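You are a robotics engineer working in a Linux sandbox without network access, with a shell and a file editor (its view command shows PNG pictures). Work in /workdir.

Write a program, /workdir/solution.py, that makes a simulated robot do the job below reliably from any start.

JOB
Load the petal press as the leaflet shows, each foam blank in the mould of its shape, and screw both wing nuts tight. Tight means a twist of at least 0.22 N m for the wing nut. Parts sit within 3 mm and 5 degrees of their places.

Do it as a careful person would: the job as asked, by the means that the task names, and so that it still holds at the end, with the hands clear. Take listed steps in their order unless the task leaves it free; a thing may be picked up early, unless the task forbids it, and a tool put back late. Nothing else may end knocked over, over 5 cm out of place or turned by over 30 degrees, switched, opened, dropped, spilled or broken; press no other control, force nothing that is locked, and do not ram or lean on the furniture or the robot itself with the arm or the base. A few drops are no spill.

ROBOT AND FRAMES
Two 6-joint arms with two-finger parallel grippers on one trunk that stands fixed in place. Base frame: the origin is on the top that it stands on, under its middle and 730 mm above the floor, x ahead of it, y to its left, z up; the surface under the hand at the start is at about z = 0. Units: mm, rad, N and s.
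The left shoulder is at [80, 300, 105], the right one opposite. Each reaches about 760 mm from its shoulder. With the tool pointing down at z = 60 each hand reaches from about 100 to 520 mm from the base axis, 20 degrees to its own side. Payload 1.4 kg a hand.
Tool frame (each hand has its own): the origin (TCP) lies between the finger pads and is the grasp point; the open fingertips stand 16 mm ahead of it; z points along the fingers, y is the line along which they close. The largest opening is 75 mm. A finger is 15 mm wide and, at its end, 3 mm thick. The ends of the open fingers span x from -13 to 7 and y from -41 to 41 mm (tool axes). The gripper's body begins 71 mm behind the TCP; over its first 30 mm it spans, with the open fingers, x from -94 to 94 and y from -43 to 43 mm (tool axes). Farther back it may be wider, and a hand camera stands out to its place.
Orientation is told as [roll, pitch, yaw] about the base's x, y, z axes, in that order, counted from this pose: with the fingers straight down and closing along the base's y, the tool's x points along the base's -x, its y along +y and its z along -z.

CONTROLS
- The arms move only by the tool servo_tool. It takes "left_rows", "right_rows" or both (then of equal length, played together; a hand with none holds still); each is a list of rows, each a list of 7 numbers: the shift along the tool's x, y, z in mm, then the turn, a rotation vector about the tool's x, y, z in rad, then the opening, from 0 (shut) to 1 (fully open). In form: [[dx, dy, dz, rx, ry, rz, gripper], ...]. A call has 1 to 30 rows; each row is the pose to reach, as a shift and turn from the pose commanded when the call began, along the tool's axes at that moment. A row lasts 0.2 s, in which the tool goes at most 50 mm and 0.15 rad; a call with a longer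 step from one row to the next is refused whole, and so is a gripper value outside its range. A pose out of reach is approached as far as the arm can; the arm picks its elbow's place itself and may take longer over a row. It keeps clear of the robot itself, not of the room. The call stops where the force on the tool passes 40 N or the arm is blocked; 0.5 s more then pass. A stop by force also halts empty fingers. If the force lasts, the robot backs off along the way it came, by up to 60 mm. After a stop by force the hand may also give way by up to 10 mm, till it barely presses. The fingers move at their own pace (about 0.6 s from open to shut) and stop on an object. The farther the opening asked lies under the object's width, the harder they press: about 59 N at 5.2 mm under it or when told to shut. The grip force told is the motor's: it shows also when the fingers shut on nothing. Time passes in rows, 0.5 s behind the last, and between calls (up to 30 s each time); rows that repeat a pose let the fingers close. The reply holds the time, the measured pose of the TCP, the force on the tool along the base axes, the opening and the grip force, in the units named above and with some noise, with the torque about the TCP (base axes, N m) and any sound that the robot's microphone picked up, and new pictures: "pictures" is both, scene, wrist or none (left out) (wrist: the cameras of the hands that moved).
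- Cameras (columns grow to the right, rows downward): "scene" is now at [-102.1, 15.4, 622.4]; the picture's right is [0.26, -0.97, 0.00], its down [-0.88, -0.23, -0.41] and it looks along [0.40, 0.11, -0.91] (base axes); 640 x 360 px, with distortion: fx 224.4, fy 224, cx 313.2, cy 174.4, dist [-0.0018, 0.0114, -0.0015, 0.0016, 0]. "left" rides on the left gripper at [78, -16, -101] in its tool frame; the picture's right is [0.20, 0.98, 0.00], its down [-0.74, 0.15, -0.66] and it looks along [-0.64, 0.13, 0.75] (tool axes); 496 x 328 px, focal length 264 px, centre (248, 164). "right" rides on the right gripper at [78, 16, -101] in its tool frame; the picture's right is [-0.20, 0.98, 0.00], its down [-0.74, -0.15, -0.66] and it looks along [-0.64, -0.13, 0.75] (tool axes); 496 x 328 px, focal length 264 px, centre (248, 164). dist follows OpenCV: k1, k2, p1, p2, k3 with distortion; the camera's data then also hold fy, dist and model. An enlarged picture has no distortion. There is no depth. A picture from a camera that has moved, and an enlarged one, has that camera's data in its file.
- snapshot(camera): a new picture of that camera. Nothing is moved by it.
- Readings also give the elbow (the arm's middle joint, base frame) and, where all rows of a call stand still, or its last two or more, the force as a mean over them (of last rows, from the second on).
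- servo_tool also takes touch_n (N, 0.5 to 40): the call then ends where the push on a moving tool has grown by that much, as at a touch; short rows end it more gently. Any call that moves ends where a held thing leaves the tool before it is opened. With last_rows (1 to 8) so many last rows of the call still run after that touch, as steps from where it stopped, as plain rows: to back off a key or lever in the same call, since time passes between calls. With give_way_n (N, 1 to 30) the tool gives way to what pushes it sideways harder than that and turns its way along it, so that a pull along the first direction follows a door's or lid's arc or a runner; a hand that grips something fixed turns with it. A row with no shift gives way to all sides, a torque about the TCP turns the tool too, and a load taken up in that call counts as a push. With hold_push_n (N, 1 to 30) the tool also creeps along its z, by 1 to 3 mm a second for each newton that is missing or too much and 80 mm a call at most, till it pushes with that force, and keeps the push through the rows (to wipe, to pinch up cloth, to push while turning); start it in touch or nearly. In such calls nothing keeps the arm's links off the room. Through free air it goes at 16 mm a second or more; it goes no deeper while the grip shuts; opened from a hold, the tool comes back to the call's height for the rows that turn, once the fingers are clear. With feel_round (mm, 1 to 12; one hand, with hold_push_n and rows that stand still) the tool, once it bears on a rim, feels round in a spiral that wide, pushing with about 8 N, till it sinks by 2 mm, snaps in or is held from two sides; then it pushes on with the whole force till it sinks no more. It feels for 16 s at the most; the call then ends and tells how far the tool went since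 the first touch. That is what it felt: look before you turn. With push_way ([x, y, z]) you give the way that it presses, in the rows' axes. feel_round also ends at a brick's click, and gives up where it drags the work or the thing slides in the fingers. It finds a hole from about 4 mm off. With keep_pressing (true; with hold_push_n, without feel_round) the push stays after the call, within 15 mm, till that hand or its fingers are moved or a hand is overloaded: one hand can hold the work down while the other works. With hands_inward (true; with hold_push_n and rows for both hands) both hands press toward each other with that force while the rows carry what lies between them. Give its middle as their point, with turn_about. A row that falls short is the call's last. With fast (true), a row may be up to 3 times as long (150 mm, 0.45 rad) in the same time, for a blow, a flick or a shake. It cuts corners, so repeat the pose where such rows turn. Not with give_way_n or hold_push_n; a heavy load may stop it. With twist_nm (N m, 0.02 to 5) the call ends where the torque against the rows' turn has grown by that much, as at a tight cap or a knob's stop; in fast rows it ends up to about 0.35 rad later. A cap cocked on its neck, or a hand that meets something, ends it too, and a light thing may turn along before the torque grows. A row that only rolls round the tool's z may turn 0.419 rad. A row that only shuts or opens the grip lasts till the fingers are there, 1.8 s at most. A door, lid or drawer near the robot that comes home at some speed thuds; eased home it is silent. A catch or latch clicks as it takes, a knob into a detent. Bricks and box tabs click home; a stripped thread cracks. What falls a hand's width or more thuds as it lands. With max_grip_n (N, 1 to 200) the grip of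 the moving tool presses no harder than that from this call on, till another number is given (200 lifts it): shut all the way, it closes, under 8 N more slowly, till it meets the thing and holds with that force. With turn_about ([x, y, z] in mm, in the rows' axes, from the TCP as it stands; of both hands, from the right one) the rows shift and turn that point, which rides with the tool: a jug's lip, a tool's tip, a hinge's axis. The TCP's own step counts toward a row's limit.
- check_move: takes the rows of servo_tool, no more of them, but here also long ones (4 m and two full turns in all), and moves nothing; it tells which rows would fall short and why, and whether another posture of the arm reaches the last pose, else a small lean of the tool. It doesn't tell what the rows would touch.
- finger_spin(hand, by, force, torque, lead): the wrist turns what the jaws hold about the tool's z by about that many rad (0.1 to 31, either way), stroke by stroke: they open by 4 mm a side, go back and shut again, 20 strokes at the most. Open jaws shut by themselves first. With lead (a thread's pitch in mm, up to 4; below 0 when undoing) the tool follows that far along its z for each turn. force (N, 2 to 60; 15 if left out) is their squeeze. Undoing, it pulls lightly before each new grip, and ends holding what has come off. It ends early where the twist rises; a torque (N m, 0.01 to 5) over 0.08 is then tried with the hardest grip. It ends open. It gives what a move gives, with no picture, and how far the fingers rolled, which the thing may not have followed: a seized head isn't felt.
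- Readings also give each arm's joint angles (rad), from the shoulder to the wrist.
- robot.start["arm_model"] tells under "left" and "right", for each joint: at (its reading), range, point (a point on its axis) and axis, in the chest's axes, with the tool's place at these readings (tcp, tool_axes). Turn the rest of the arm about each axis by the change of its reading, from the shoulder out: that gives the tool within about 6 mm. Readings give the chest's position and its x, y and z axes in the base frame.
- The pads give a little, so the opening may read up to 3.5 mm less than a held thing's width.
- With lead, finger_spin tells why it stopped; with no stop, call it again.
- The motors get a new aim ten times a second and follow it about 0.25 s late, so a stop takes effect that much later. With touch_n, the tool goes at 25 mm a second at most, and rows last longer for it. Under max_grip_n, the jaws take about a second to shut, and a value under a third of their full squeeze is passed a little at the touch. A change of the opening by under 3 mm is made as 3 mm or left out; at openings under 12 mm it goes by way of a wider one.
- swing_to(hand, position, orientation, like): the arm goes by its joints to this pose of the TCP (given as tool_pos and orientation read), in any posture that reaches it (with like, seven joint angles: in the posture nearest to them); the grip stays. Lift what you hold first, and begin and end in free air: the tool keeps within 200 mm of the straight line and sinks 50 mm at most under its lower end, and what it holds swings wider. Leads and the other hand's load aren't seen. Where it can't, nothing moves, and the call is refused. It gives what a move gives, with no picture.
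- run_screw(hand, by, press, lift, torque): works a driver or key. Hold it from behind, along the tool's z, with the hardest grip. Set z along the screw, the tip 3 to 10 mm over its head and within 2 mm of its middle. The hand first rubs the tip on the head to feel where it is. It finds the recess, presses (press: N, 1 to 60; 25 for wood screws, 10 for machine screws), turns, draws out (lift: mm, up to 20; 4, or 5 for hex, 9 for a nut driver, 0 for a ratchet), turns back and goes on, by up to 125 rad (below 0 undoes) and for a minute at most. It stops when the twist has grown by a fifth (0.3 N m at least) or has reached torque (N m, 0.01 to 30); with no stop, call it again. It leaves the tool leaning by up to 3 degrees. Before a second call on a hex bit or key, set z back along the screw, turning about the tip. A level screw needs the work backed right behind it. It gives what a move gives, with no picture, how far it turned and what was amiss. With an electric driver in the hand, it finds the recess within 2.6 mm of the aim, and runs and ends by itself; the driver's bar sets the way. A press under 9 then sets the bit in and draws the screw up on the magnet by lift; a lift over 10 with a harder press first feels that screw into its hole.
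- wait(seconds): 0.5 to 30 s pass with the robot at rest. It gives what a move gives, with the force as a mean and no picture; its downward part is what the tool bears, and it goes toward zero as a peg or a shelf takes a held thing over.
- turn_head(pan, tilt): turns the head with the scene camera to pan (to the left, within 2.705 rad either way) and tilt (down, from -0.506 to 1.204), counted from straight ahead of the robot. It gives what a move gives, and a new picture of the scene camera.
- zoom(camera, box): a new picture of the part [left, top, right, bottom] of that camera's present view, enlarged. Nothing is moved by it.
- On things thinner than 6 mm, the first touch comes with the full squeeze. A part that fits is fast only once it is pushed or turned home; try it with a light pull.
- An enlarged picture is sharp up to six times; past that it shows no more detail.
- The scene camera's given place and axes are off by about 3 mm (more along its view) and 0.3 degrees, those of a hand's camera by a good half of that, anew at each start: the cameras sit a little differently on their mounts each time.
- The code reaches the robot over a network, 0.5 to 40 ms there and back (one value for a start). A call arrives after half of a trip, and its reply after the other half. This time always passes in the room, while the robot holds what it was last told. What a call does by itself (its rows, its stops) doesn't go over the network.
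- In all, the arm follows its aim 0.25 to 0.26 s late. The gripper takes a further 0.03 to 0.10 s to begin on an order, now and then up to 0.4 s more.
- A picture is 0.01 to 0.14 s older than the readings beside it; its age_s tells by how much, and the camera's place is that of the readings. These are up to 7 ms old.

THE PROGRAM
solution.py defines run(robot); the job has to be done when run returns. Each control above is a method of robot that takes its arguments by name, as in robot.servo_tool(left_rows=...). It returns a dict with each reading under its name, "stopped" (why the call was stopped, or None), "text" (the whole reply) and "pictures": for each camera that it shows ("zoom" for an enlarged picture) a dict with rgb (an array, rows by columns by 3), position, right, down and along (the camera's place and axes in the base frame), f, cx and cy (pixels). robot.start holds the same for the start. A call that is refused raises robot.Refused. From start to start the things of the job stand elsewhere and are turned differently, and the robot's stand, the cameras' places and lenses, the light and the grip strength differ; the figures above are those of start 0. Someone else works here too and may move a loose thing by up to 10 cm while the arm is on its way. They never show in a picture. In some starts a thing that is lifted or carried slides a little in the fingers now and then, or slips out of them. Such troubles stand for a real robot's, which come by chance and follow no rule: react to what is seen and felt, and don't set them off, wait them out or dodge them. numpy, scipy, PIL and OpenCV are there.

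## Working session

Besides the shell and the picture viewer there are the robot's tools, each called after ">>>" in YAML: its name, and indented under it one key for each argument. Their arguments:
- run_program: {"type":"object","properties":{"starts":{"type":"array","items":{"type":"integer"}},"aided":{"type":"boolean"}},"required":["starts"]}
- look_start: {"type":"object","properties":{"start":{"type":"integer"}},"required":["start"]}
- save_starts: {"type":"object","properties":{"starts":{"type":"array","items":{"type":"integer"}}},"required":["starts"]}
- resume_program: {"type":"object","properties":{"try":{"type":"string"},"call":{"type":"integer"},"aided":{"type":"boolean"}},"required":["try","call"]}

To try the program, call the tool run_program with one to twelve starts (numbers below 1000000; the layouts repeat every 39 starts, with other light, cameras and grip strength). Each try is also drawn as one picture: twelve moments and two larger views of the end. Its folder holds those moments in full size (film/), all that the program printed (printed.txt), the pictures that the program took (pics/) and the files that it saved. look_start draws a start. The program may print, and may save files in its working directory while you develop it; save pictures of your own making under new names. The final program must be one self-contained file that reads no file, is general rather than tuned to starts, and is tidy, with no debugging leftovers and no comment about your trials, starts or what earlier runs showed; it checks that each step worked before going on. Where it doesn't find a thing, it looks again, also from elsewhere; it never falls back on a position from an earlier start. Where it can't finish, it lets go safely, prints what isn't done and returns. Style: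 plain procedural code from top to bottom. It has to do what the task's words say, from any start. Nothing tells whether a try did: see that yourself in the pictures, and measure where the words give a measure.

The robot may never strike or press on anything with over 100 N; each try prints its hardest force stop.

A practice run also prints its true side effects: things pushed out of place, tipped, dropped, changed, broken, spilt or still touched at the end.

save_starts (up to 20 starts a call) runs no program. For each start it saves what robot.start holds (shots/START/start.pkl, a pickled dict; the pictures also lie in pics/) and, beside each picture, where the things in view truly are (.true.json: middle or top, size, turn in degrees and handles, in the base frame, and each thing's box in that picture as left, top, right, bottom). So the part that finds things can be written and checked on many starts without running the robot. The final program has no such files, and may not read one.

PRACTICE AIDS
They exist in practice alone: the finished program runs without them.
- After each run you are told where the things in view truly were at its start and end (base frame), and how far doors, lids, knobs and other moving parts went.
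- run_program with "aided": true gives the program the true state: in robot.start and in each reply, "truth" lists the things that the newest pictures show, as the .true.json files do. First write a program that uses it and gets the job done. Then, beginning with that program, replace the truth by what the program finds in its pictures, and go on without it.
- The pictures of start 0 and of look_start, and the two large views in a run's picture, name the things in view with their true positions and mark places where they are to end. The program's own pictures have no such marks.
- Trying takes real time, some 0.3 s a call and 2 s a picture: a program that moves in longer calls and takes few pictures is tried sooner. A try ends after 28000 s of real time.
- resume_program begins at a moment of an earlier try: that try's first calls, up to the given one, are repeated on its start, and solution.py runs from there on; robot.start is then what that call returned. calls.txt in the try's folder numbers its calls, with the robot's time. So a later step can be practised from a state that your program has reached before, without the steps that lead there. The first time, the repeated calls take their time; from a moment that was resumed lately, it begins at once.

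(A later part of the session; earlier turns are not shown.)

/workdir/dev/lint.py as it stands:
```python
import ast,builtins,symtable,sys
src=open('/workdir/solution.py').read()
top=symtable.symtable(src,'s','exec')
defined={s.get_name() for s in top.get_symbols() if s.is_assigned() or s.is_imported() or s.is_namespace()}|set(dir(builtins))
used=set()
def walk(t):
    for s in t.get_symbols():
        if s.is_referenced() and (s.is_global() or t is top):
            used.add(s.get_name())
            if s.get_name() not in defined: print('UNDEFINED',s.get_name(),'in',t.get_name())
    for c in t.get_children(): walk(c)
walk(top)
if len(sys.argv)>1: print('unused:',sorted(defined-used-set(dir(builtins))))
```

View /workdir/pics/a.png

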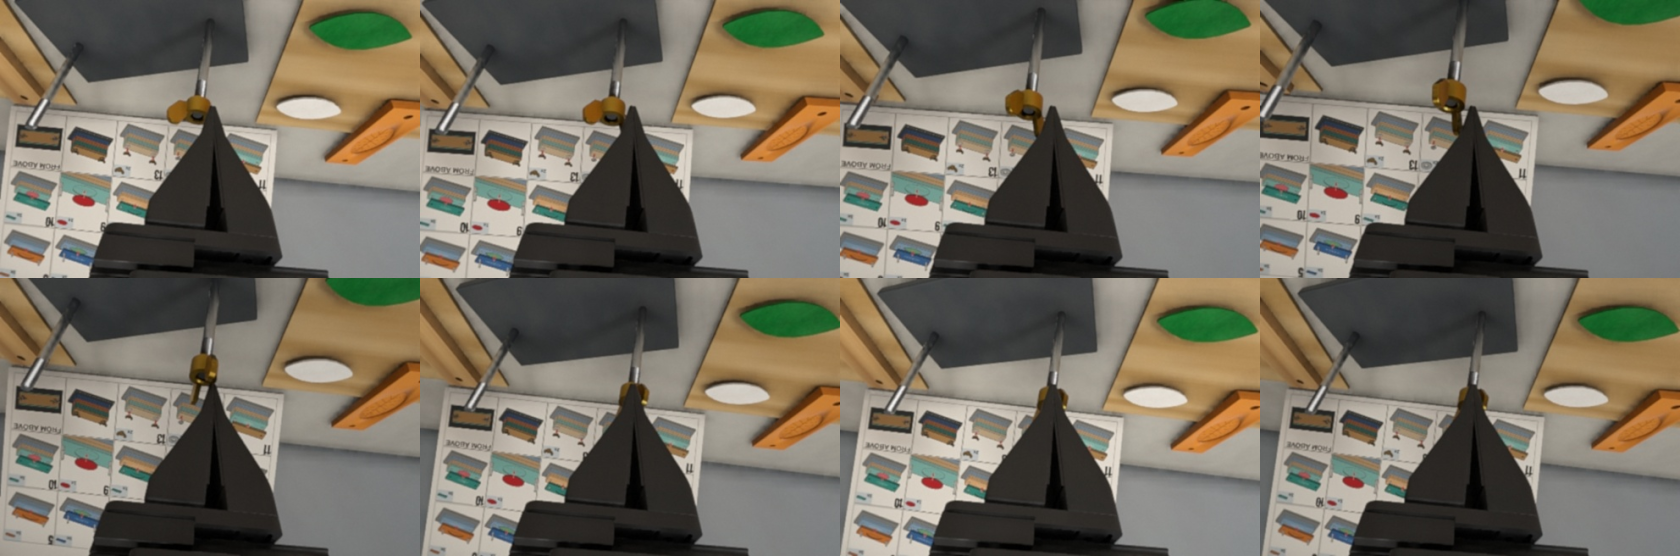

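```bash
cd /workdir && ls -la . src dev && wc -l src/* dev/* && cat build.sh && cat src/1_geometry.py src/2_models.py
```

```text
.:
total 108
drwxr-xr-x 10 agent agent  4096 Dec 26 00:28 .
drwxr-xr-x 22 root  root   4096 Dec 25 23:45 ..
drwxr-xr-x  2 agent agent  4096 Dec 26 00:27 __pycache__
-rwxr-xr-x  1 agent agent   301 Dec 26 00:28 build.sh
drwxr-xr-x  2 agent agent  4096 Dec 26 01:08 dev
-rw-r--r--  1 agent agent   687 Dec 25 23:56 mont.py
drwxr-xr-x  2 agent agent  4096 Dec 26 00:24 old
drwxr-xr-x  2 agent agent  4096 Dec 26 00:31 pics
drwxr-xr-x 33 agent agent  4096 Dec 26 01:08 runs
drwxr-xr-x 22 agent agent  4096 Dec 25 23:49 shots
-rw-r--r--  1 agent agent 56658 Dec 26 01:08 solution.py
drwxr-xr-x  2 agent agent  4096 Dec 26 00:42 src
drwxr-xr-x  3 agent agent  4096 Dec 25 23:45 start0

dev:
total 84
drwxr-xr-x  2 agent agent 4096 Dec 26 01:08 .
drwxr-xr-x 10 agent agent 4096 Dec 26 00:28 ..
-rw-r--r--  1 agent agent 5079 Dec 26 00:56 debug.py
-rw-r--r--  1 agent agent 1008 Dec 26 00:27 e1.py
-rw-r--r--  1 agent agent  786 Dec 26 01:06 e10.py
-rw-r--r--  1 agent agent 1727 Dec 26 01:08 e11.py
-rw-r--r--  1 agent agent  786 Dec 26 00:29 e2.py
-rw-r--r--  1 agent agent  485 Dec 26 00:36 e3.py
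-rw-r--r--  1 agent agent 1329 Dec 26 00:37 e4.py
-rw-r--r--  1 agent agent 1244 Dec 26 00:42 e5.py
-rw-r--r--  1 agent agent 1637 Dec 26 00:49 e6.py
-rw-r--r--  1 agent agent 1634 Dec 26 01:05 e7.py
-rw-r--r--  1 agent agent 2237 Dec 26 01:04 e8.py
-rw-r--r--  1 agent agent 1197 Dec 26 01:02 e9.py
-rw-r--r--  1 agent agent  540 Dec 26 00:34 fits.py
-rw-r--r--  1 agent agent  609 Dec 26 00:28 lint.py
-rw-r--r--  1 agent agent  250 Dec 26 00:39 load.py
-rw-r--r--  1 agent agent  841 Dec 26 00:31 plot.py
-rwxr-xr-x  1 agent agent  161 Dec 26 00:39 pr.sh
-rw-r--r--  1 agent agent  453 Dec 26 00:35 sub.py

src:
total 72
drwxr-xr-x  2 agent agent  4096 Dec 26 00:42 .
drwxr-xr-x 10 agent agent  4096 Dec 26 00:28 ..
-rw-r--r--  1 agent agent  4801 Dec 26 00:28 1_geometry.py
-rw-r--r--  1 agent agent  6076 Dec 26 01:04 2_models.py
-rw-r--r--  1 agent agent  5660 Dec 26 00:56 3_filter.py
-rw-r--r--  1 agent agent 10456 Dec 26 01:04 4_vision.py
-rw-r--r--  1 agent agent 10008 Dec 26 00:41 5_motion.py
-rw-r--r--  1 agent agent  8417 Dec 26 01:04 7_handling.py
-rw-r--r--  1 agent agent  2197 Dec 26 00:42 8_job.py
  143 src/1_geometry.py
  119 src/2_models.py
  148 src/3_filter.py
  205 src/4_vision.py
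  212 src/5_motion.py
  187 src/7_handling.py
   52 src/8_job.py
  134 dev/debug.py
   20 dev/e1.py
   20 dev/e10.py
   35 dev/e11.py
   19 dev/e2.py
   15 dev/e3.py
   29 dev/e4.py
   23 dev/e5.py
   28 dev/e6.py
   41 dev/e7.py
   49 dev/e8.py
   32 dev/e9.py
   10 dev/fits.py
   13 dev/lint.py
    5 dev/load.py
   11 dev/plot.py
    3 dev/pr.sh
    8 dev/sub.py
 1561 total
#!/bin/bash
# ./build.sh            -> final solution (debug lines stripped)
# ./build.sh dev/x.py   -> development build
cd /workdir
if [ -z "$1" ]; then cat src/[1-9]*.py | grep -v '#D$' > solution.py
else cat src/[1-9]*.py dev/debug.py "$@" > solution.py; fi
python3 dev/lint.py; wc -l solution.py
"""Loads the petal press in the leaflet's order and screws both wing nuts tight.

The head camera surveys the table, and the hand cameras measure each thing before it is taken and each
place before something is put there. Every picture is fitted with a wire model of the thing. One Kalman
filter turns these fits into the poses of the things and the errors of the arms and cameras.

Units: mm, rad, N. A pose is a 4 x 4 matrix. A thing's frame lies in the middle of its underside, with x
along its length and z up.
"""
from functools import lru_cache
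from itertools import product
from types import SimpleNamespace

import cv2
import numpy as np
from scipy.linalg import block_diag
from scipy.spatial import ConvexHull
from scipy.spatial.transform import Rotation

DEG = np.pi / 180
HANDS = ("left", "right")
S = SimpleNamespace()  # all that the program knows of the robot and the table


# ---------------------------------------------------------------- poses and solids

def pose(place=(0, 0, 0), turn=(0, 0, 0)):
    T = np.eye(4)
    T[:3, :3] = cv2.Rodrigues(np.asarray(turn, float))[0]
    T[:3, 3] = place
    return T


def frame(place, *axes):
    T = pose(place)
    T[:3, :3] = np.transpose(axes)
    return T


def shift(x=0, y=0, z=0):
    return pose((x, y, z))


def turn(x=0, y=0, z=0):
    return pose(turn=(x, y, z))


def inv(T):
    return frame(-T[:3, 3] @ T[:3, :3], *T[:3, :3])


def apply(T, points):
    return np.asarray(points, float) @ T[:3, :3].T + T[:3, 3]


def nudge(T, d):
    """T after a shift and turn d along its own axes."""
    return T @ pose(d[:3], d[3:])


def between(A, B):
    """The shift and turn along A's axes that lead from A to B."""
    D = inv(A) @ B
    return np.r_[D[:3, 3], Rotation.from_matrix(D[:3, :3]).as_rotvec()]


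def heading(T):
    return np.arctan2(T[1, 0], T[0, 0])


def norm(v):
    return np.linalg.norm(v, axis=-1)


def oval(a, b, power=1.0, corners=20):
    t = np.arange(corners) * 2 * np.pi / corners
    return np.c_[a * np.cos(t), b * np.sign(np.sin(t)) * np.abs(np.sin(t)) ** power]


def solid(corners, spacing=3.0):
    """A convex body: its planes, and points along its edges with the tangent and the two faces' normals."""
    corners = np.array(list(corners), float)
    hull = ConvexHull(corners)
    edges = []
    for face, (triangle, neighbours) in enumerate(zip(hull.simplices, hull.neighbors)):
        for k, other in enumerate(neighbours):
            n1, n2 = hull.equations[face, :3], hull.equations[other, :3]
            if other > face and n1 @ n2 < 0.9999:
                a, b = corners[np.delete(triangle, k)]
                count = max(1, round(norm(b - a) / spacing))
                edges += [[*(a + (b - a) * (i + 0.5) / count), *((b - a) / norm(b - a)), *n1, *n2]
                          for i in range(count)]
    return SimpleNamespace(planes=np.unique(hull.equations.round(6), axis=0), edges=np.array(edges), corners=corners)


def box(xs, ys, zs, spacing=3.0):
    return solid(product(xs, ys, zs), spacing)


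def prism(outline, z0, z1, spacing=3.0):
    return solid([(x, y, z) for x, y in outline for z in (z0, z1)], spacing)


def rim(outline, z):
    """Edge points round a hole in a level face."""
    along = np.roll(outline, -1, axis=0) - outline
    tx, ty = (along / norm(along)[:, None]).T
    zero = np.zeros(len(outline))
    return np.c_[outline + along / 2, zero + z, tx, ty, zero, zero, zero, zero + 1, -ty, tx, zero]


def shape(solids, rims=()):
    edges = np.vstack([s.edges for s in solids] + list(rims))
    points = np.vstack([s.corners for s in solids] + [edges[:, :3]])
    return SimpleNamespace(solids=solids, edges=edges, points=points, radius=norm(points).max())


def outside(body, points):
    """How far each point lies outside a shape, at the least."""
    return np.min([(points @ s.planes[:, :3].T + s.planes[:, 3]).max(axis=1) for s in body.solids], axis=0)


def gap(a, A, b, B):
    """The distance between shape a at pose A and shape b at pose B."""
    D = inv(A) @ B
    if norm(D[:3, 3]) > a.radius + b.radius + 30:
        return 30.0
    return min(outside(a, apply(D, b.points)).min(), outside(b, apply(inv(D), a.points)).min())


def hidden(body, eye, points, margin):
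    """Which points the shape, grown by margin, hides from the eye (all in the shape's frame)."""
    result = np.zeros(len(points), bool)
    for s in body.solids:
        a = s.planes[:, :3] @ eye + s.planes[:, 3] - margin
        b = points @ s.planes[:, :3].T + s.planes[:, 3] - margin
        t = a / np.where(a == b, 1e-9, a - b)
        enter = np.where((a > 0) & (b <= 0), t, 0).max(axis=1, initial=0)
        leave = np.where((a <= 0) & (b > 0), t, 1).min(axis=1, initial=1)
        result |= ~((a > 0) & (b > 0)).any(axis=1) & (enter < leave)
    return result


# ---------------------------------------------------------------- the kit

LAYERS = (("blue", "leaf"), ("orange", "lily"), ("teal", "tulip"))  # the leaflet's moulds and blanks, bottom up
BLANKS = {"leaf": (44.5, 17.0, 2.0), "lily": (40.5, 19.5, 1.37), "tulip": (32.5, 21.0, 0.95)}
STUD_X, STUD_R, STUD_TOP = 70.0, 4.0, 118.0
PLATE_H, BAR_H, BLANK_H, WASHER_H = 12.0, 14.0, 3.0, 2.0
HUB_R, HUB_H, NUT_H = 8.25, 11.65, 21.4
WING = ((8, 3.2), (13.8, 4.7), (19.6, 12.8), (18.7, 19.2), (17.5, 20.7), (15.7, 21.4), (12.3, 21.1), (10.9, 20.2), (6.8, 11.2))
TIGHT = 0.22


def plate_shape(width, height, rims=()):
    holes = [rim(oval(4.9, 4.9) + (x, 0), height) for x in (-STUD_X, STUD_X)]
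    return shape([box((-85, 85), (-width / 2, width / 2), (0, height))], holes + list(rims))


def kit_shapes():
    studs = [prism(oval(STUD_R, STUD_R, corners=16) + (x, 0), PLATE_H, STUD_TOP) for x in (-STUD_X, STUD_X)]
    wings = [solid([(x, side * r, z) for r, z in WING for x in (-1.65, 1.65)], 1.5) for side in (-1, 1)]
    shapes = {"base": shape([box((-100, 100), (-50, 50), (0, PLATE_H))] + studs), "bar": plate_shape(48, BAR_H)}
    for colour, blank in LAYERS:
        a, b, power = BLANKS[blank]
        shapes[colour + " mould"] = plate_shape(56, PLATE_H, [rim(oval(a + 1, b + 1, power), PLATE_H)])
        shapes[colour + " cover"] = plate_shape(56, PLATE_H)
        shapes[blank] = shape([prism(oval(a, b, power), 0, BLANK_H)])
    for k in "12":
        shapes["washer " + k] = shape([prism(oval(12, 12, corners=36), 0, WASHER_H)], [rim(oval(4.7, 4.7), WASHER_H)])
        shapes["nut " + k] = shape([prism(oval(HUB_R, HUB_R, corners=32), 0, HUB_H, 1.5)] + wings)
    return shapes


SHAPES = kit_shapes()


# ---------------------------------------------------------------- the robot

# Joints, the same way round for both arms: base yaw, shoulder, elbow and wrist pitch, wrist yaw, roll.
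ARM_FOOT = {"left": np.array([60.0, 300.0, 0.0]), "right": np.array([60.0, -300.0, 0.0])}
SHOULDER_OUT, SHOULDER_UP, UPPER_ARM, WRIST_LINK = 20.1, 104.9, 264.0, 74.0
FOREARM, FOREARM_BEND = np.hypot(245.0, 60.0), np.arctan2(60.0, 245.0)
WRIST_IN_TOOL = np.array([-44.0, 0.0, -166.3])
JOINT_LOW = np.array([-2.55, -1.536, 0.035, -1.536, -1.536, -2.059])
JOINT_HIGH = np.array([2.55, 2.059, 3.054, 1.536, 1.536, 2.059])
FULL_OPENING, FINGERTIP = 75.0, 14.0
FINGER = ((13.4, -5.3, -0.3, 2.5), (-13.15, -30.0, 0.8, 7.2), (-56.0, -61.5, 2.5, 25.1))  # z, rear x, inner, outer y
MOUNT = {hand: shift(77.6, 16.1 * side, -101.2) @ turn(z=0.204 * side) @ turn(y=-0.7163) @ turn(z=np.pi / 2)
         for hand, side in zip(HANDS, (-1, 1))}  # the hand cameras in the tool frames
HAND_BODY = shape([box((-94, 8), (-48, 48), (-101, -64), 8)])
DOWN = turn(y=np.pi)  # the tool pointing straight down


@lru_cache(maxsize=None)
def finger_shape(opening, spacing=3.0):
    levels = [[(x, opening / 2 + y, z) for x in (rear, 6.5) for y in (inner, outer)] for z, rear, inner, outer in FINGER]
    fingers = shape([solid(np.array(a + b) * (1, side, 1), spacing) for a, b in zip(levels, levels[1:]) for side in (-1, 1)])
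    fingers.edges = fingers.edges[(np.abs(fingers.edges[:, 5]) > 0.1) | (fingers.edges[:, 2] > 0)]  # not the seams
    return fingers


@lru_cache(maxsize=None)
def hand_shape(hand, opening):
    """Fingers, body, wrist motor and camera, for keeping clear of things."""
    y = MOUNT[hand][1, 3]
    parts = [box((-94, 8), (-58, 58), (-101, -56), 8), box((-80, -8), (-36, 36), (-205, -101), 12),
             box((58, 96), (y - 19, y + 19), (-122, -82), 8), box((0, 70), (y - 14, y + 14), (-135, -100), 12)]
    return shape(finger_shape(opening, 5.0).solids + parts)


def arm_points(hand, q):
    """Shoulder, elbow, wrist pitch joint and wrist centre."""
    out, up = np.array([np.cos(q[0]), np.sin(q[0]), 0]), np.array([0, 0, 1.0])
    points = [ARM_FOOT[hand] + SHOULDER_OUT * out + SHOULDER_UP * up]
    for length, angle in ((UPPER_ARM, q[1]), (FOREARM, q[1] + q[2] - FOREARM_BEND), (WRIST_LINK, q[1] + q[2] + q[3])):
        points.append(points[-1] + length * (np.sin(angle) * out + np.cos(angle) * up))
    return np.array(points)


def arm_shape(hand, q):
    """The arm's pillar and links in the base frame."""
    joints = np.vstack([ARM_FOOT[hand], arm_points(hand, q)])
    ball = np.array([c for c in product((-1, 0, 1), repeat=3) if any(c)])
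    ball = ball / norm(ball)[:, None]
    return shape([solid(np.vstack([a + r * ball, b + r * ball]), 40)
                  for a, b, r in zip(joints, joints[1:], (55, 55, 50, 50))])


def forward(hand, q):
    T = turn(z=q[0]) @ turn(y=q[1] + q[2] + q[3]) @ turn(x=-q[4]) @ turn(z=q[5])
    T[:3, 3] = arm_points(hand, q)[-1] - T[:3, :3] @ WRIST_IN_TOOL
    return T


def backward(hand, T):
    """The joint angles for a tool pose; the arm is stretched out where the pose is too far away."""
    wrist = apply(T, WRIST_IN_TOOL) - ARM_FOOT[hand]
    yaw = np.arctan2(wrist[1], wrist[0])
    M = turn(z=-yaw) @ T
    pitch = np.arctan2(M[0, 2], M[2, 2]) % (2 * np.pi)
    out = np.hypot(*wrist[:2]) - SHOULDER_OUT - WRIST_LINK * np.sin(pitch)
    up = wrist[2] - SHOULDER_UP - WRIST_LINK * np.cos(pitch)
    bend = np.arccos(np.clip((out ** 2 + up ** 2 - UPPER_ARM ** 2 - FOREARM ** 2) / (2 * UPPER_ARM * FOREARM), -1, 1))
    shoulder = np.arctan2(out, up) - np.arctan2(FOREARM * np.sin(bend), UPPER_ARM + FOREARM * np.cos(bend))
    elbow = bend + FOREARM_BEND
    return np.array([yaw, shoulder, elbow, pitch - shoulder - elbow, np.arcsin(np.clip(M[1, 2], -1, 1)),
                     np.arctan2(M[1, 0], M[1, 1])])


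def joint_room(q):
    """How far the joints are from their limits, and the arm from being stretched out or over its own foot."""
    out = (arm_points("left", np.r_[0, q[1:]])[-1] - ARM_FOOT["left"])[0]
    return min((q - JOINT_LOW).min(), (JOINT_HIGH - q).min(), q[2] - FOREARM_BEND - 0.35, (out - 70) / 300)


def read_pose(reply, hand):
    T = pose(reply[hand + "_tool_pos"])
    T[:3, :3] = Rotation.from_euler("xyz", reply[hand + "_orientation"]).as_matrix() @ DOWN[:3, :3]
    return T
```

```bash
cd /workdir && cat src/3_filter.py src/4_vision.py
```

```text
# ---------------------------------------------------------------- the filter

# A joint's true angle differs from its reading by its zero, by its backlash and sag, and by a rest, its play.
BACKLASH = np.array([0.15, 0.04, 0.02, 0.045, 0.07, 0.03]) * DEG
SAG = np.array([0.0, 0.27, 0.2, 0.2, 0.13, 0.06]) * DEG
PLAY = np.array([0.09, 0.09, 0.09, 0.13, 0.11, 0.15]) * DEG
HOME = np.array([0, 25, 75, 80, 0, 0]) * DEG  # here the TCP's place is read truly


def spread(x, y, z, roll, pitch, yaw):
    """Standard deviations of a pose, from mm and degrees."""
    return np.array([x, y, z, roll * DEG, pitch * DEG, yaw * DEG])


def reset_state(key, sigma):
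    """Starts an estimate anew: zero, with these standard deviations and no ties to the others."""
    if key not in S.slot:
        S.slot[key] = np.arange(len(sigma)) + len(S.x)
        S.x, S.P = np.r_[S.x, np.zeros(len(sigma))], block_diag(S.P, np.eye(len(sigma)))
    k = S.slot[key]
    S.x[k] = S.P[k, :] = S.P[:, k] = 0
    S.P[k, k] = np.square(sigma)


def start_filter():
    S.slot, S.x, S.P, S.things, S.pedestals = {}, np.zeros(0), np.zeros((0, 0)), {}, []
    reset_state("head", spread(3, 3, 7, 0.35, 0.35, 0.35))
    for hand in HANDS:
        reset_state(hand + " zeros", np.array([0.7, 0.8, 0.8, 3.2, 2.0, 2.5]) * DEG)
        reset_state(hand + " foot", (30, 20, 15))
        reset_state(hand + " sag", np.array([0.01, 0.2, 0.3, 0.15, 0.12, 0.1]) * DEG)
        reset_state(hand + " backlash", BACKLASH / 2)
        reset_state(hand + " play", PLAY)
        reset_state(hand + " mount", spread(1.5, 1.5, 3, 0.25, 0.25, 0.25))
        insist(lambda x: (tool_at(hand, HOME, x) - forward(hand, HOME))[:3, 3], (2, 1.5, 2), hand)


def joint_errors(hand, q, x):
    """What the true joint angles have beyond the read ones."""
    zeros, sag, backlash, play = (x[S.slot[hand + key]] for key in (" zeros", " sag", " backlash", " play"))
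    pitch = q[1] + q[2] + q[3]
    wrist = np.sin(pitch) * np.cos(q[4])
    elbow = np.sin(q[1] + q[2] - FOREARM_BEND) + 0.4 * wrist
    roll = np.sin(pitch) * np.sin(q[5]) - np.cos(pitch) * np.sin(q[4]) * np.cos(q[5])
    load = np.r_[0, 1.3 * np.sin(q[1]) + elbow, elbow, np.tanh([wrist / 0.3, np.cos(pitch) * np.sin(q[4]) / 0.25, roll / 0.5])]
    return zeros + (SAG + sag) * load - (BACKLASH + backlash) * S.arms[hand].slack + play


def tool_at(hand, q, x=None):
    x = S.x if x is None else x
    return pose(x[S.slot[hand + " foot"]]) @ forward(hand, q + joint_errors(hand, q, x))


def tool_pose(hand, x=None):
    return tool_at(hand, S.arms[hand].q, x)


def joints_for(hand, T):
    """The joint readings at which the tool truly stands at T."""
    q = backward(hand, pose(-S.x[S.slot[hand + " foot"]]) @ T)
    return q - joint_errors(hand, q - joint_errors(hand, q, S.x), S.x)


def thing_pose(name, x=None):
    x = S.x if x is None else x
    thing = S.things[name]
    T = nudge(thing.anchor, x[S.slot[name]])
    return tool_pose(thing.hand, x) @ T if thing.hand else T


def eye_pose(view, x=None):
    x = S.x if x is None else x
    if view.camera == "scene":
        return nudge(view.given, x[S.slot["head"]])
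    return nudge(tool_pose(view.camera, x) @ MOUNT[view.camera], x[S.slot[view.camera + " mount"]])


def jacobian(function, *owners):
    """The derivative of function(x) by the states of these things, hands or the head."""
    hands = [S.things[name].hand for name in owners if name in S.things]
    keys = [key for key in S.slot if key in owners or key.split()[0] in set(HANDS) & {*owners, *hands}]
    here = function(S.x)
    J = np.zeros((len(here), len(S.x)))
    for i in np.concatenate([S.slot[key] for key in keys]):
        x = S.x.copy()
        x[i] += 1e-5
        J[:, i] = (function(x) - here) / 1e-5
    return J


def pose_jacobian(function, *owners):
    here = function(S.x)
    return jacobian(lambda x: between(here, function(x)), *owners)


def update(J, information, pull, floor=0):
    """A Kalman update by a measurement of J x, given as its information and information times residual."""
    gain = S.P @ J.T @ np.linalg.inv(np.eye(len(J)) + information @ (J @ S.P @ J.T + floor))
    S.x = S.x + gain @ pull
    S.P = S.P - gain @ information @ J @ S.P
    S.P = (S.P + S.P.T) / 2


def insist(residual, sigma, *owners):
    """Tells the filter that residual(x) is zero within sigma."""
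    information = np.diag(1 / np.square(sigma))
    update(jacobian(residual, *owners), information, -information @ residual(S.x))


def loosen(key, sigma):
    S.P[S.slot[key], S.slot[key]] += np.square(sigma)


def set_thing(name, T, sigma):
    S.things[name] = SimpleNamespace(anchor=T, hand=None)
    reset_state(name, sigma)


def attach(name, hand):
    """From now on the thing moves with this hand, or with the table if hand is None."""
    def local(x):
        return inv(tool_pose(hand, x)) @ thing_pose(name, x) if hand else thing_pose(name, x)

    F = np.eye(len(S.x))
    F[S.slot[name]] = pose_jacobian(local, name, hand)
    S.things[name] = SimpleNamespace(anchor=local(S.x), hand=hand)
    S.x[S.slot[name]] = 0
    S.P = F @ S.P @ F.T


def held_pose(name):
    """A held thing's pose in the tool frame."""
    return nudge(S.things[name].anchor, S.x[S.slot[name]])


def note_joints(hand, q):
    """Takes new joint readings; a joint that has moved has a new play."""
    arm = S.arms[hand]
    kept = np.exp(-np.abs(q - arm.q) / 0.08)
    k = S.slot[hand + " play"]
    S.x[k] *= kept
    S.P[k, :] *= kept[:, None]
    S.P[:, k] *= kept
    loosen(hand + " play", PLAY * np.sqrt(1 - kept ** 2))
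    arm.slack = np.clip(arm.slack + (q - arm.q) / (0.15 * DEG), -1, 1)
    arm.q = q


# ---------------------------------------------------------------- fitting models to pictures

NO_FIT = SimpleNamespace(quality=0.0, merit=-np.inf)


def as_view(camera, picture):
    given = frame(picture["position"], picture["right"], picture["down"], picture["along"])
    given[:3, :3] = Rotation.from_matrix(given[:3, :3]).as_matrix()
    return SimpleNamespace(camera=camera, given=given, rgb=picture["rgb"], f=picture["f"], blurred={},
                           centre=np.array([picture["cx"], picture["cy"]]), size=np.array(picture["rgb"].shape[1::-1]))


def project(view, points):
    """Pixels of points in the camera's frame."""
    return view.centre + view.f * points[..., :2] / np.maximum(points[..., 2:], 1)


def in_picture(view, pixels, margin=3):
    return ((pixels > margin) & (pixels < view.size - margin)).all(axis=-1)


def snapshot(hand):
    return as_view(hand, S.robot.snapshot(camera=hand)["pictures"][hand])


def zoom(camera, points, most=6):
    """An enlarged picture that holds these points of the base frame, or None if they are out of view."""
    lens = S.lenses[camera]
    pixels = project(lens, apply(inv(eye_pose(lens)), points))
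    if not in_picture(lens, pixels.mean(axis=0), -10):
        return None
    low, high = pixels.min(axis=0), pixels.max(axis=0)
    half = lens.size / 2 * np.clip(((high - low + 8) / lens.size).max(), 1 / most, 1)
    middle = np.clip((low + high) / 2, half, lens.size - half)
    corners = [int(v) for v in (*np.ceil(middle - half), *np.floor(middle + half))]
    return as_view(camera, S.robot.zoom(camera=camera, box=corners)["pictures"]["zoom"])


def blurred(view, sigma):
    if sigma not in view.blurred:
        view.blurred[sigma] = cv2.GaussianBlur(view.rgb.astype(np.float32), (0, 0), sigma)
    return view.blurred[sigma]


def sample(image, pixels):
    grid = (pixels - 0.5).astype(np.float32).reshape(len(pixels), -1, 2)
    values = cv2.remap(image, grid[..., 0], grid[..., 1], cv2.INTER_LINEAR, borderMode=cv2.BORDER_REPLICATE)
    return values.reshape(pixels.shape[:-1] + image.shape[2:])


def blockers_for(view, name):
    """The shapes that may hide a thing, each with its pose in the camera's frame."""
    found = [(SHAPES[other], thing_pose(other)) for other in S.things if other != name]
    for hand in HANDS:
        opening = round(S.arms[hand].opening)
        if hand != view.camera:
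            found += [(hand_shape(hand, opening), tool_pose(hand)), (arm_shape(hand, S.arms[hand].q), np.eye(4))]
        else:
            found += [(HAND_BODY, tool_pose(hand))] + [(finger_shape(opening), tool_pose(hand))] * (name != "fingers")
    back = inv(eye_pose(view))
    return [(body, back @ T) for body, T in found]


def visible_edges(view, body, Z, blockers):
    """The edge points of a shape at pose Z in the camera's frame that show, and whether each is on its outline."""
    eye, E = inv(Z)[:3, 3], body.edges
    facing = [((eye - E[:, :3]) * E[:, k:k + 3]).sum(axis=1) > 0 for k in (6, 9)]
    on_outline = facing[0] != facing[1]
    sharp = (E[:, 6:9] * E[:, 9:12]).sum(axis=1) < 0.5
    k = np.flatnonzero((on_outline | facing[0] & sharp) & (apply(Z, E[:, :3])[:, 2] > 20))
    k = k[in_picture(view, project(view, apply(Z, E[k, :3])))]
    k = k[~hidden(body, eye, E[k, :3], -0.3)]
    for other, B in blockers:
        k = k[~hidden(other, inv(B)[:3, 3], apply(inv(B) @ Z, E[k, :3]), 0.3)]
    return E[k], on_outline[k]


def edge_pixels(view, edges, Z):
    """The pixels of edge points, their outward normals in the picture, and how the pixels move with the pose."""
    points = apply(Z, edges[:, :3])
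    pixels = project(view, points)
    lens = np.zeros((len(points), 2, 3))
    lens[:, 0, 0] = lens[:, 1, 1] = 1
    lens[:, :, 2] = -points[:, :2] / points[:, 2:]
    G = lens @ Z[:3, :3] * (view.f / points[:, 2])[:, None, None]
    tangent = np.einsum("nij,nj->ni", G, edges[:, 3:6])
    normal = tangent[:, ::-1] * (1, -1) / np.maximum(norm(tangent), 1e-9)[:, None]
    outward = np.einsum("ni,nij,nj->n", normal, G, edges[:, 6:9] + edges[:, 9:12])
    return pixels, normal * np.where(outward < 0, -1, 1)[:, None], np.concatenate([G, np.cross(edges[:, None, :3], G)], 2)


def nearest_edges(view, pixels, normals, reach):
    """How far along each normal the likeliest edge lies, and how clear it is (0 to 1)."""
    steps = np.arange(-np.ceil(reach) - 1.5, np.ceil(reach) + 1.6, 0.5)
    line = pixels[:, None] + steps[:, None] * normals[:, None]
    aside = normals[:, None, ::-1] * (1, -1)
    colours = sum(sample(blurred(view, 0.7), line + k * aside) for k in (-1, 0, 1)) / 3
    slope, steps = norm(colours[:, 2:] - colours[:, :-2]), steps[2:-2]
    before, here, after = slope[:, :-2], slope[:, 1:-1], slope[:, 2:]
    likely = ((here >= before) & (here > after) & (here > 2)) * np.sqrt(here) * np.exp(-(steps / reach) ** 2)
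    best = np.arange(len(pixels)), likely.argmax(axis=1)
    a, b, c = before[best], here[best], after[best]
    offsets = steps[best[1]] + 0.25 * np.clip((a - c) / np.minimum(a - 2 * b + c, -1e-6), -1, 1)
    return offsets, (likely[best] > 0) * b ** 2 / (b ** 2 + 36)


def edge_maps(view, sigma):
    """For eight directions of the normal, how clear an edge there is near each pixel."""
    dx, dy = (cv2.Sobel(blurred(view, 1.0), cv2.CV_32F, *order) / 8 for order in ((1, 0), (0, 1)))
    slopes = [norm(dx * np.cos(a) + dy * np.sin(a)) for a in np.arange(8) * np.pi / 8]
    clear = [np.maximum(slopes[k] - slopes[k - 4], 0) ** 2 for k in range(8)]
    size = np.ones((2 * round(sigma) + 1,) * 2)
    return np.array([cv2.GaussianBlur(cv2.dilate(c / (c + 40), size), (0, 0), sigma) for c in clear])


def likely_starts(view, edges, weights, Z, prior):
    """Changes of the pose Z, drawn from the prior, that lay the edges on edges of the picture."""
    pixels, normals, G = edge_pixels(view, edges, Z)
    doubt = np.median(np.sqrt(np.einsum("nij,jk,nik->n", G, prior, G)))
    starts = np.zeros((1, 6))
    if doubt < 2:
        return starts
    few = slice(None, None, 1 + len(edges) // 160)
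    bins = np.round(np.arctan2(normals[few, 1], normals[few, 0]) * 8 / np.pi).astype(int) % 8
    root, random = np.linalg.cholesky(prior), np.random.default_rng(0)
    for width in (1.3, 0.4, 0.15):
        draws = np.vstack([starts, (starts[:, None] + width * random.normal(size=(len(starts), 3000 // len(starts), 6)))
                          .reshape(-1, 6)])
        moved = pixels[few] + np.einsum("nij,mj->mni", G[few], draws @ root.T)
        u, v = np.moveaxis(np.clip(moved, 0, view.size - 1).astype(int), -1, 0)
        maps = edge_maps(view, np.clip(doubt * width / 8, 0.7, 4))
        scores = maps[bins, v, u] @ weights[few] / weights[few].sum() - 0.004 * (draws ** 2).sum(axis=1)
        chosen = []
        while len(chosen) < (20 if width > 0.2 else 5) and scores.max() > -1:
            chosen.append(scores.argmax())
            scores[np.abs(moved[:, ::8] - moved[chosen[-1], ::8]).max(axis=(1, 2)) < 2 + doubt * width / 4] = -1
        starts = draws[chosen]
    return np.vstack([np.zeros(6), starts @ root.T])


def refine(view, body, Z, prior, blockers, d):
    """Fits the edges from the change d of the pose Z on; blur may swell or shrink the outline a little."""
    stiffness = block_diag(np.linalg.inv(prior), 1 / 0.35 ** 2)
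    for reach in (6, 4, 3, 2, 1.5, 1.5):
        if reach in (6, 2):
            edges, on_outline = visible_edges(view, body, nudge(Z, d), blockers)
            if len(edges) < 8:
                return NO_FIT
            weights = np.where(on_outline, 1, 0.5)
        pixels, normals, G = edge_pixels(view, edges, nudge(Z, d))
        offsets, clear = nearest_edges(view, pixels, normals, reach)
        J, change = np.c_[np.einsum("ni,nij->nj", normals, G), on_outline], np.zeros(7)
        for scale in np.geomspace(reach, max(0.6, reach / 4), 5):
            w = 0.5 * weights * clear / (1 + ((offsets - J @ change) / scale) ** 2) ** 2
            H = (J.T * w) @ J
            change = np.linalg.solve(H + stiffness, (J.T * w) @ offsets - stiffness[:, :6] @ d)
        d = between(Z, nudge(nudge(Z, d), change[:6]))
    quality = np.average(clear / (1 + (offsets - J @ change) ** 4), weights=weights)
    information = H[:6, :6] - np.outer(H[6, :6], H[6, :6]) / (H[6, 6] + stiffness[6, 6])
    return SimpleNamespace(d=d, information=information, pull=(stiffness[:6, :6] + information) @ d, quality=quality,
                           count=len(edges),  #D
                           merit=quality - 0.004 * d @ stiffness[:6, :6] @ d)


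def fit(view, body, Z, prior, blockers):
    edges, on_outline = visible_edges(view, body, Z, blockers)
    if len(edges) < 8:
        return NO_FIT
    starts = likely_starts(view, edges, np.where(on_outline, 1, 0.5), Z, prior)
    return max((refine(view, body, Z, prior, blockers, d) for d in starts), key=lambda f: f.merit)


def observe(view, name, least=0.55):
    """Fits a thing, or the camera's own fingers, in a picture just taken, and learns from it if it is there."""
    if view is None:
        return False
    if name == "fingers":
        body, target = finger_shape(S.arms[view.camera].opening), lambda x: tool_pose(view.camera, x)
    else:
        body, target = SHAPES[name], lambda x: thing_pose(name, x)

    def relative(x):
        return inv(eye_pose(view, x)) @ target(x)

    J = pose_jacobian(relative, name, "head" if view.camera == "scene" else view.camera)
    floor = np.diag(spread(0.25, 0.25, 0.3, 0.15, 0.15, 0.1) ** 2)
    Z, prior, blockers = relative(S.x), J @ S.P @ J.T + floor, blockers_for(view, name)
    found = fit(view, body, Z, prior, blockers)
    if found.quality < 0.72 and name != "fingers":
        wider = fit(view, body, Z, 4 * prior + np.diag(spread(4, 4, 1, 0.5, 0.5, 2.5) ** 2), blockers)
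        found = wider if wider.quality > found.quality + 0.1 else found
    if found.quality < least:
        debug_fit(view, name, body, Z, found, 0)  #D
        return False
    d = np.linalg.solve(np.linalg.inv(prior) + found.information, found.pull)
    surprise = d @ np.linalg.solve(prior, d)
    debug_fit(view, name, body, Z, found, surprise)  #D
    if surprise > 20 and view.camera != "scene":
        loosen(view.camera + " play", 2 * PLAY)
    if surprise > 50 and name != "fingers":
        loosen(name, np.abs(found.d) * ((1, 1, 0, 0, 0, 1) if name == "base" else 1))
    update(J, found.information, found.pull, floor)
    return True
```

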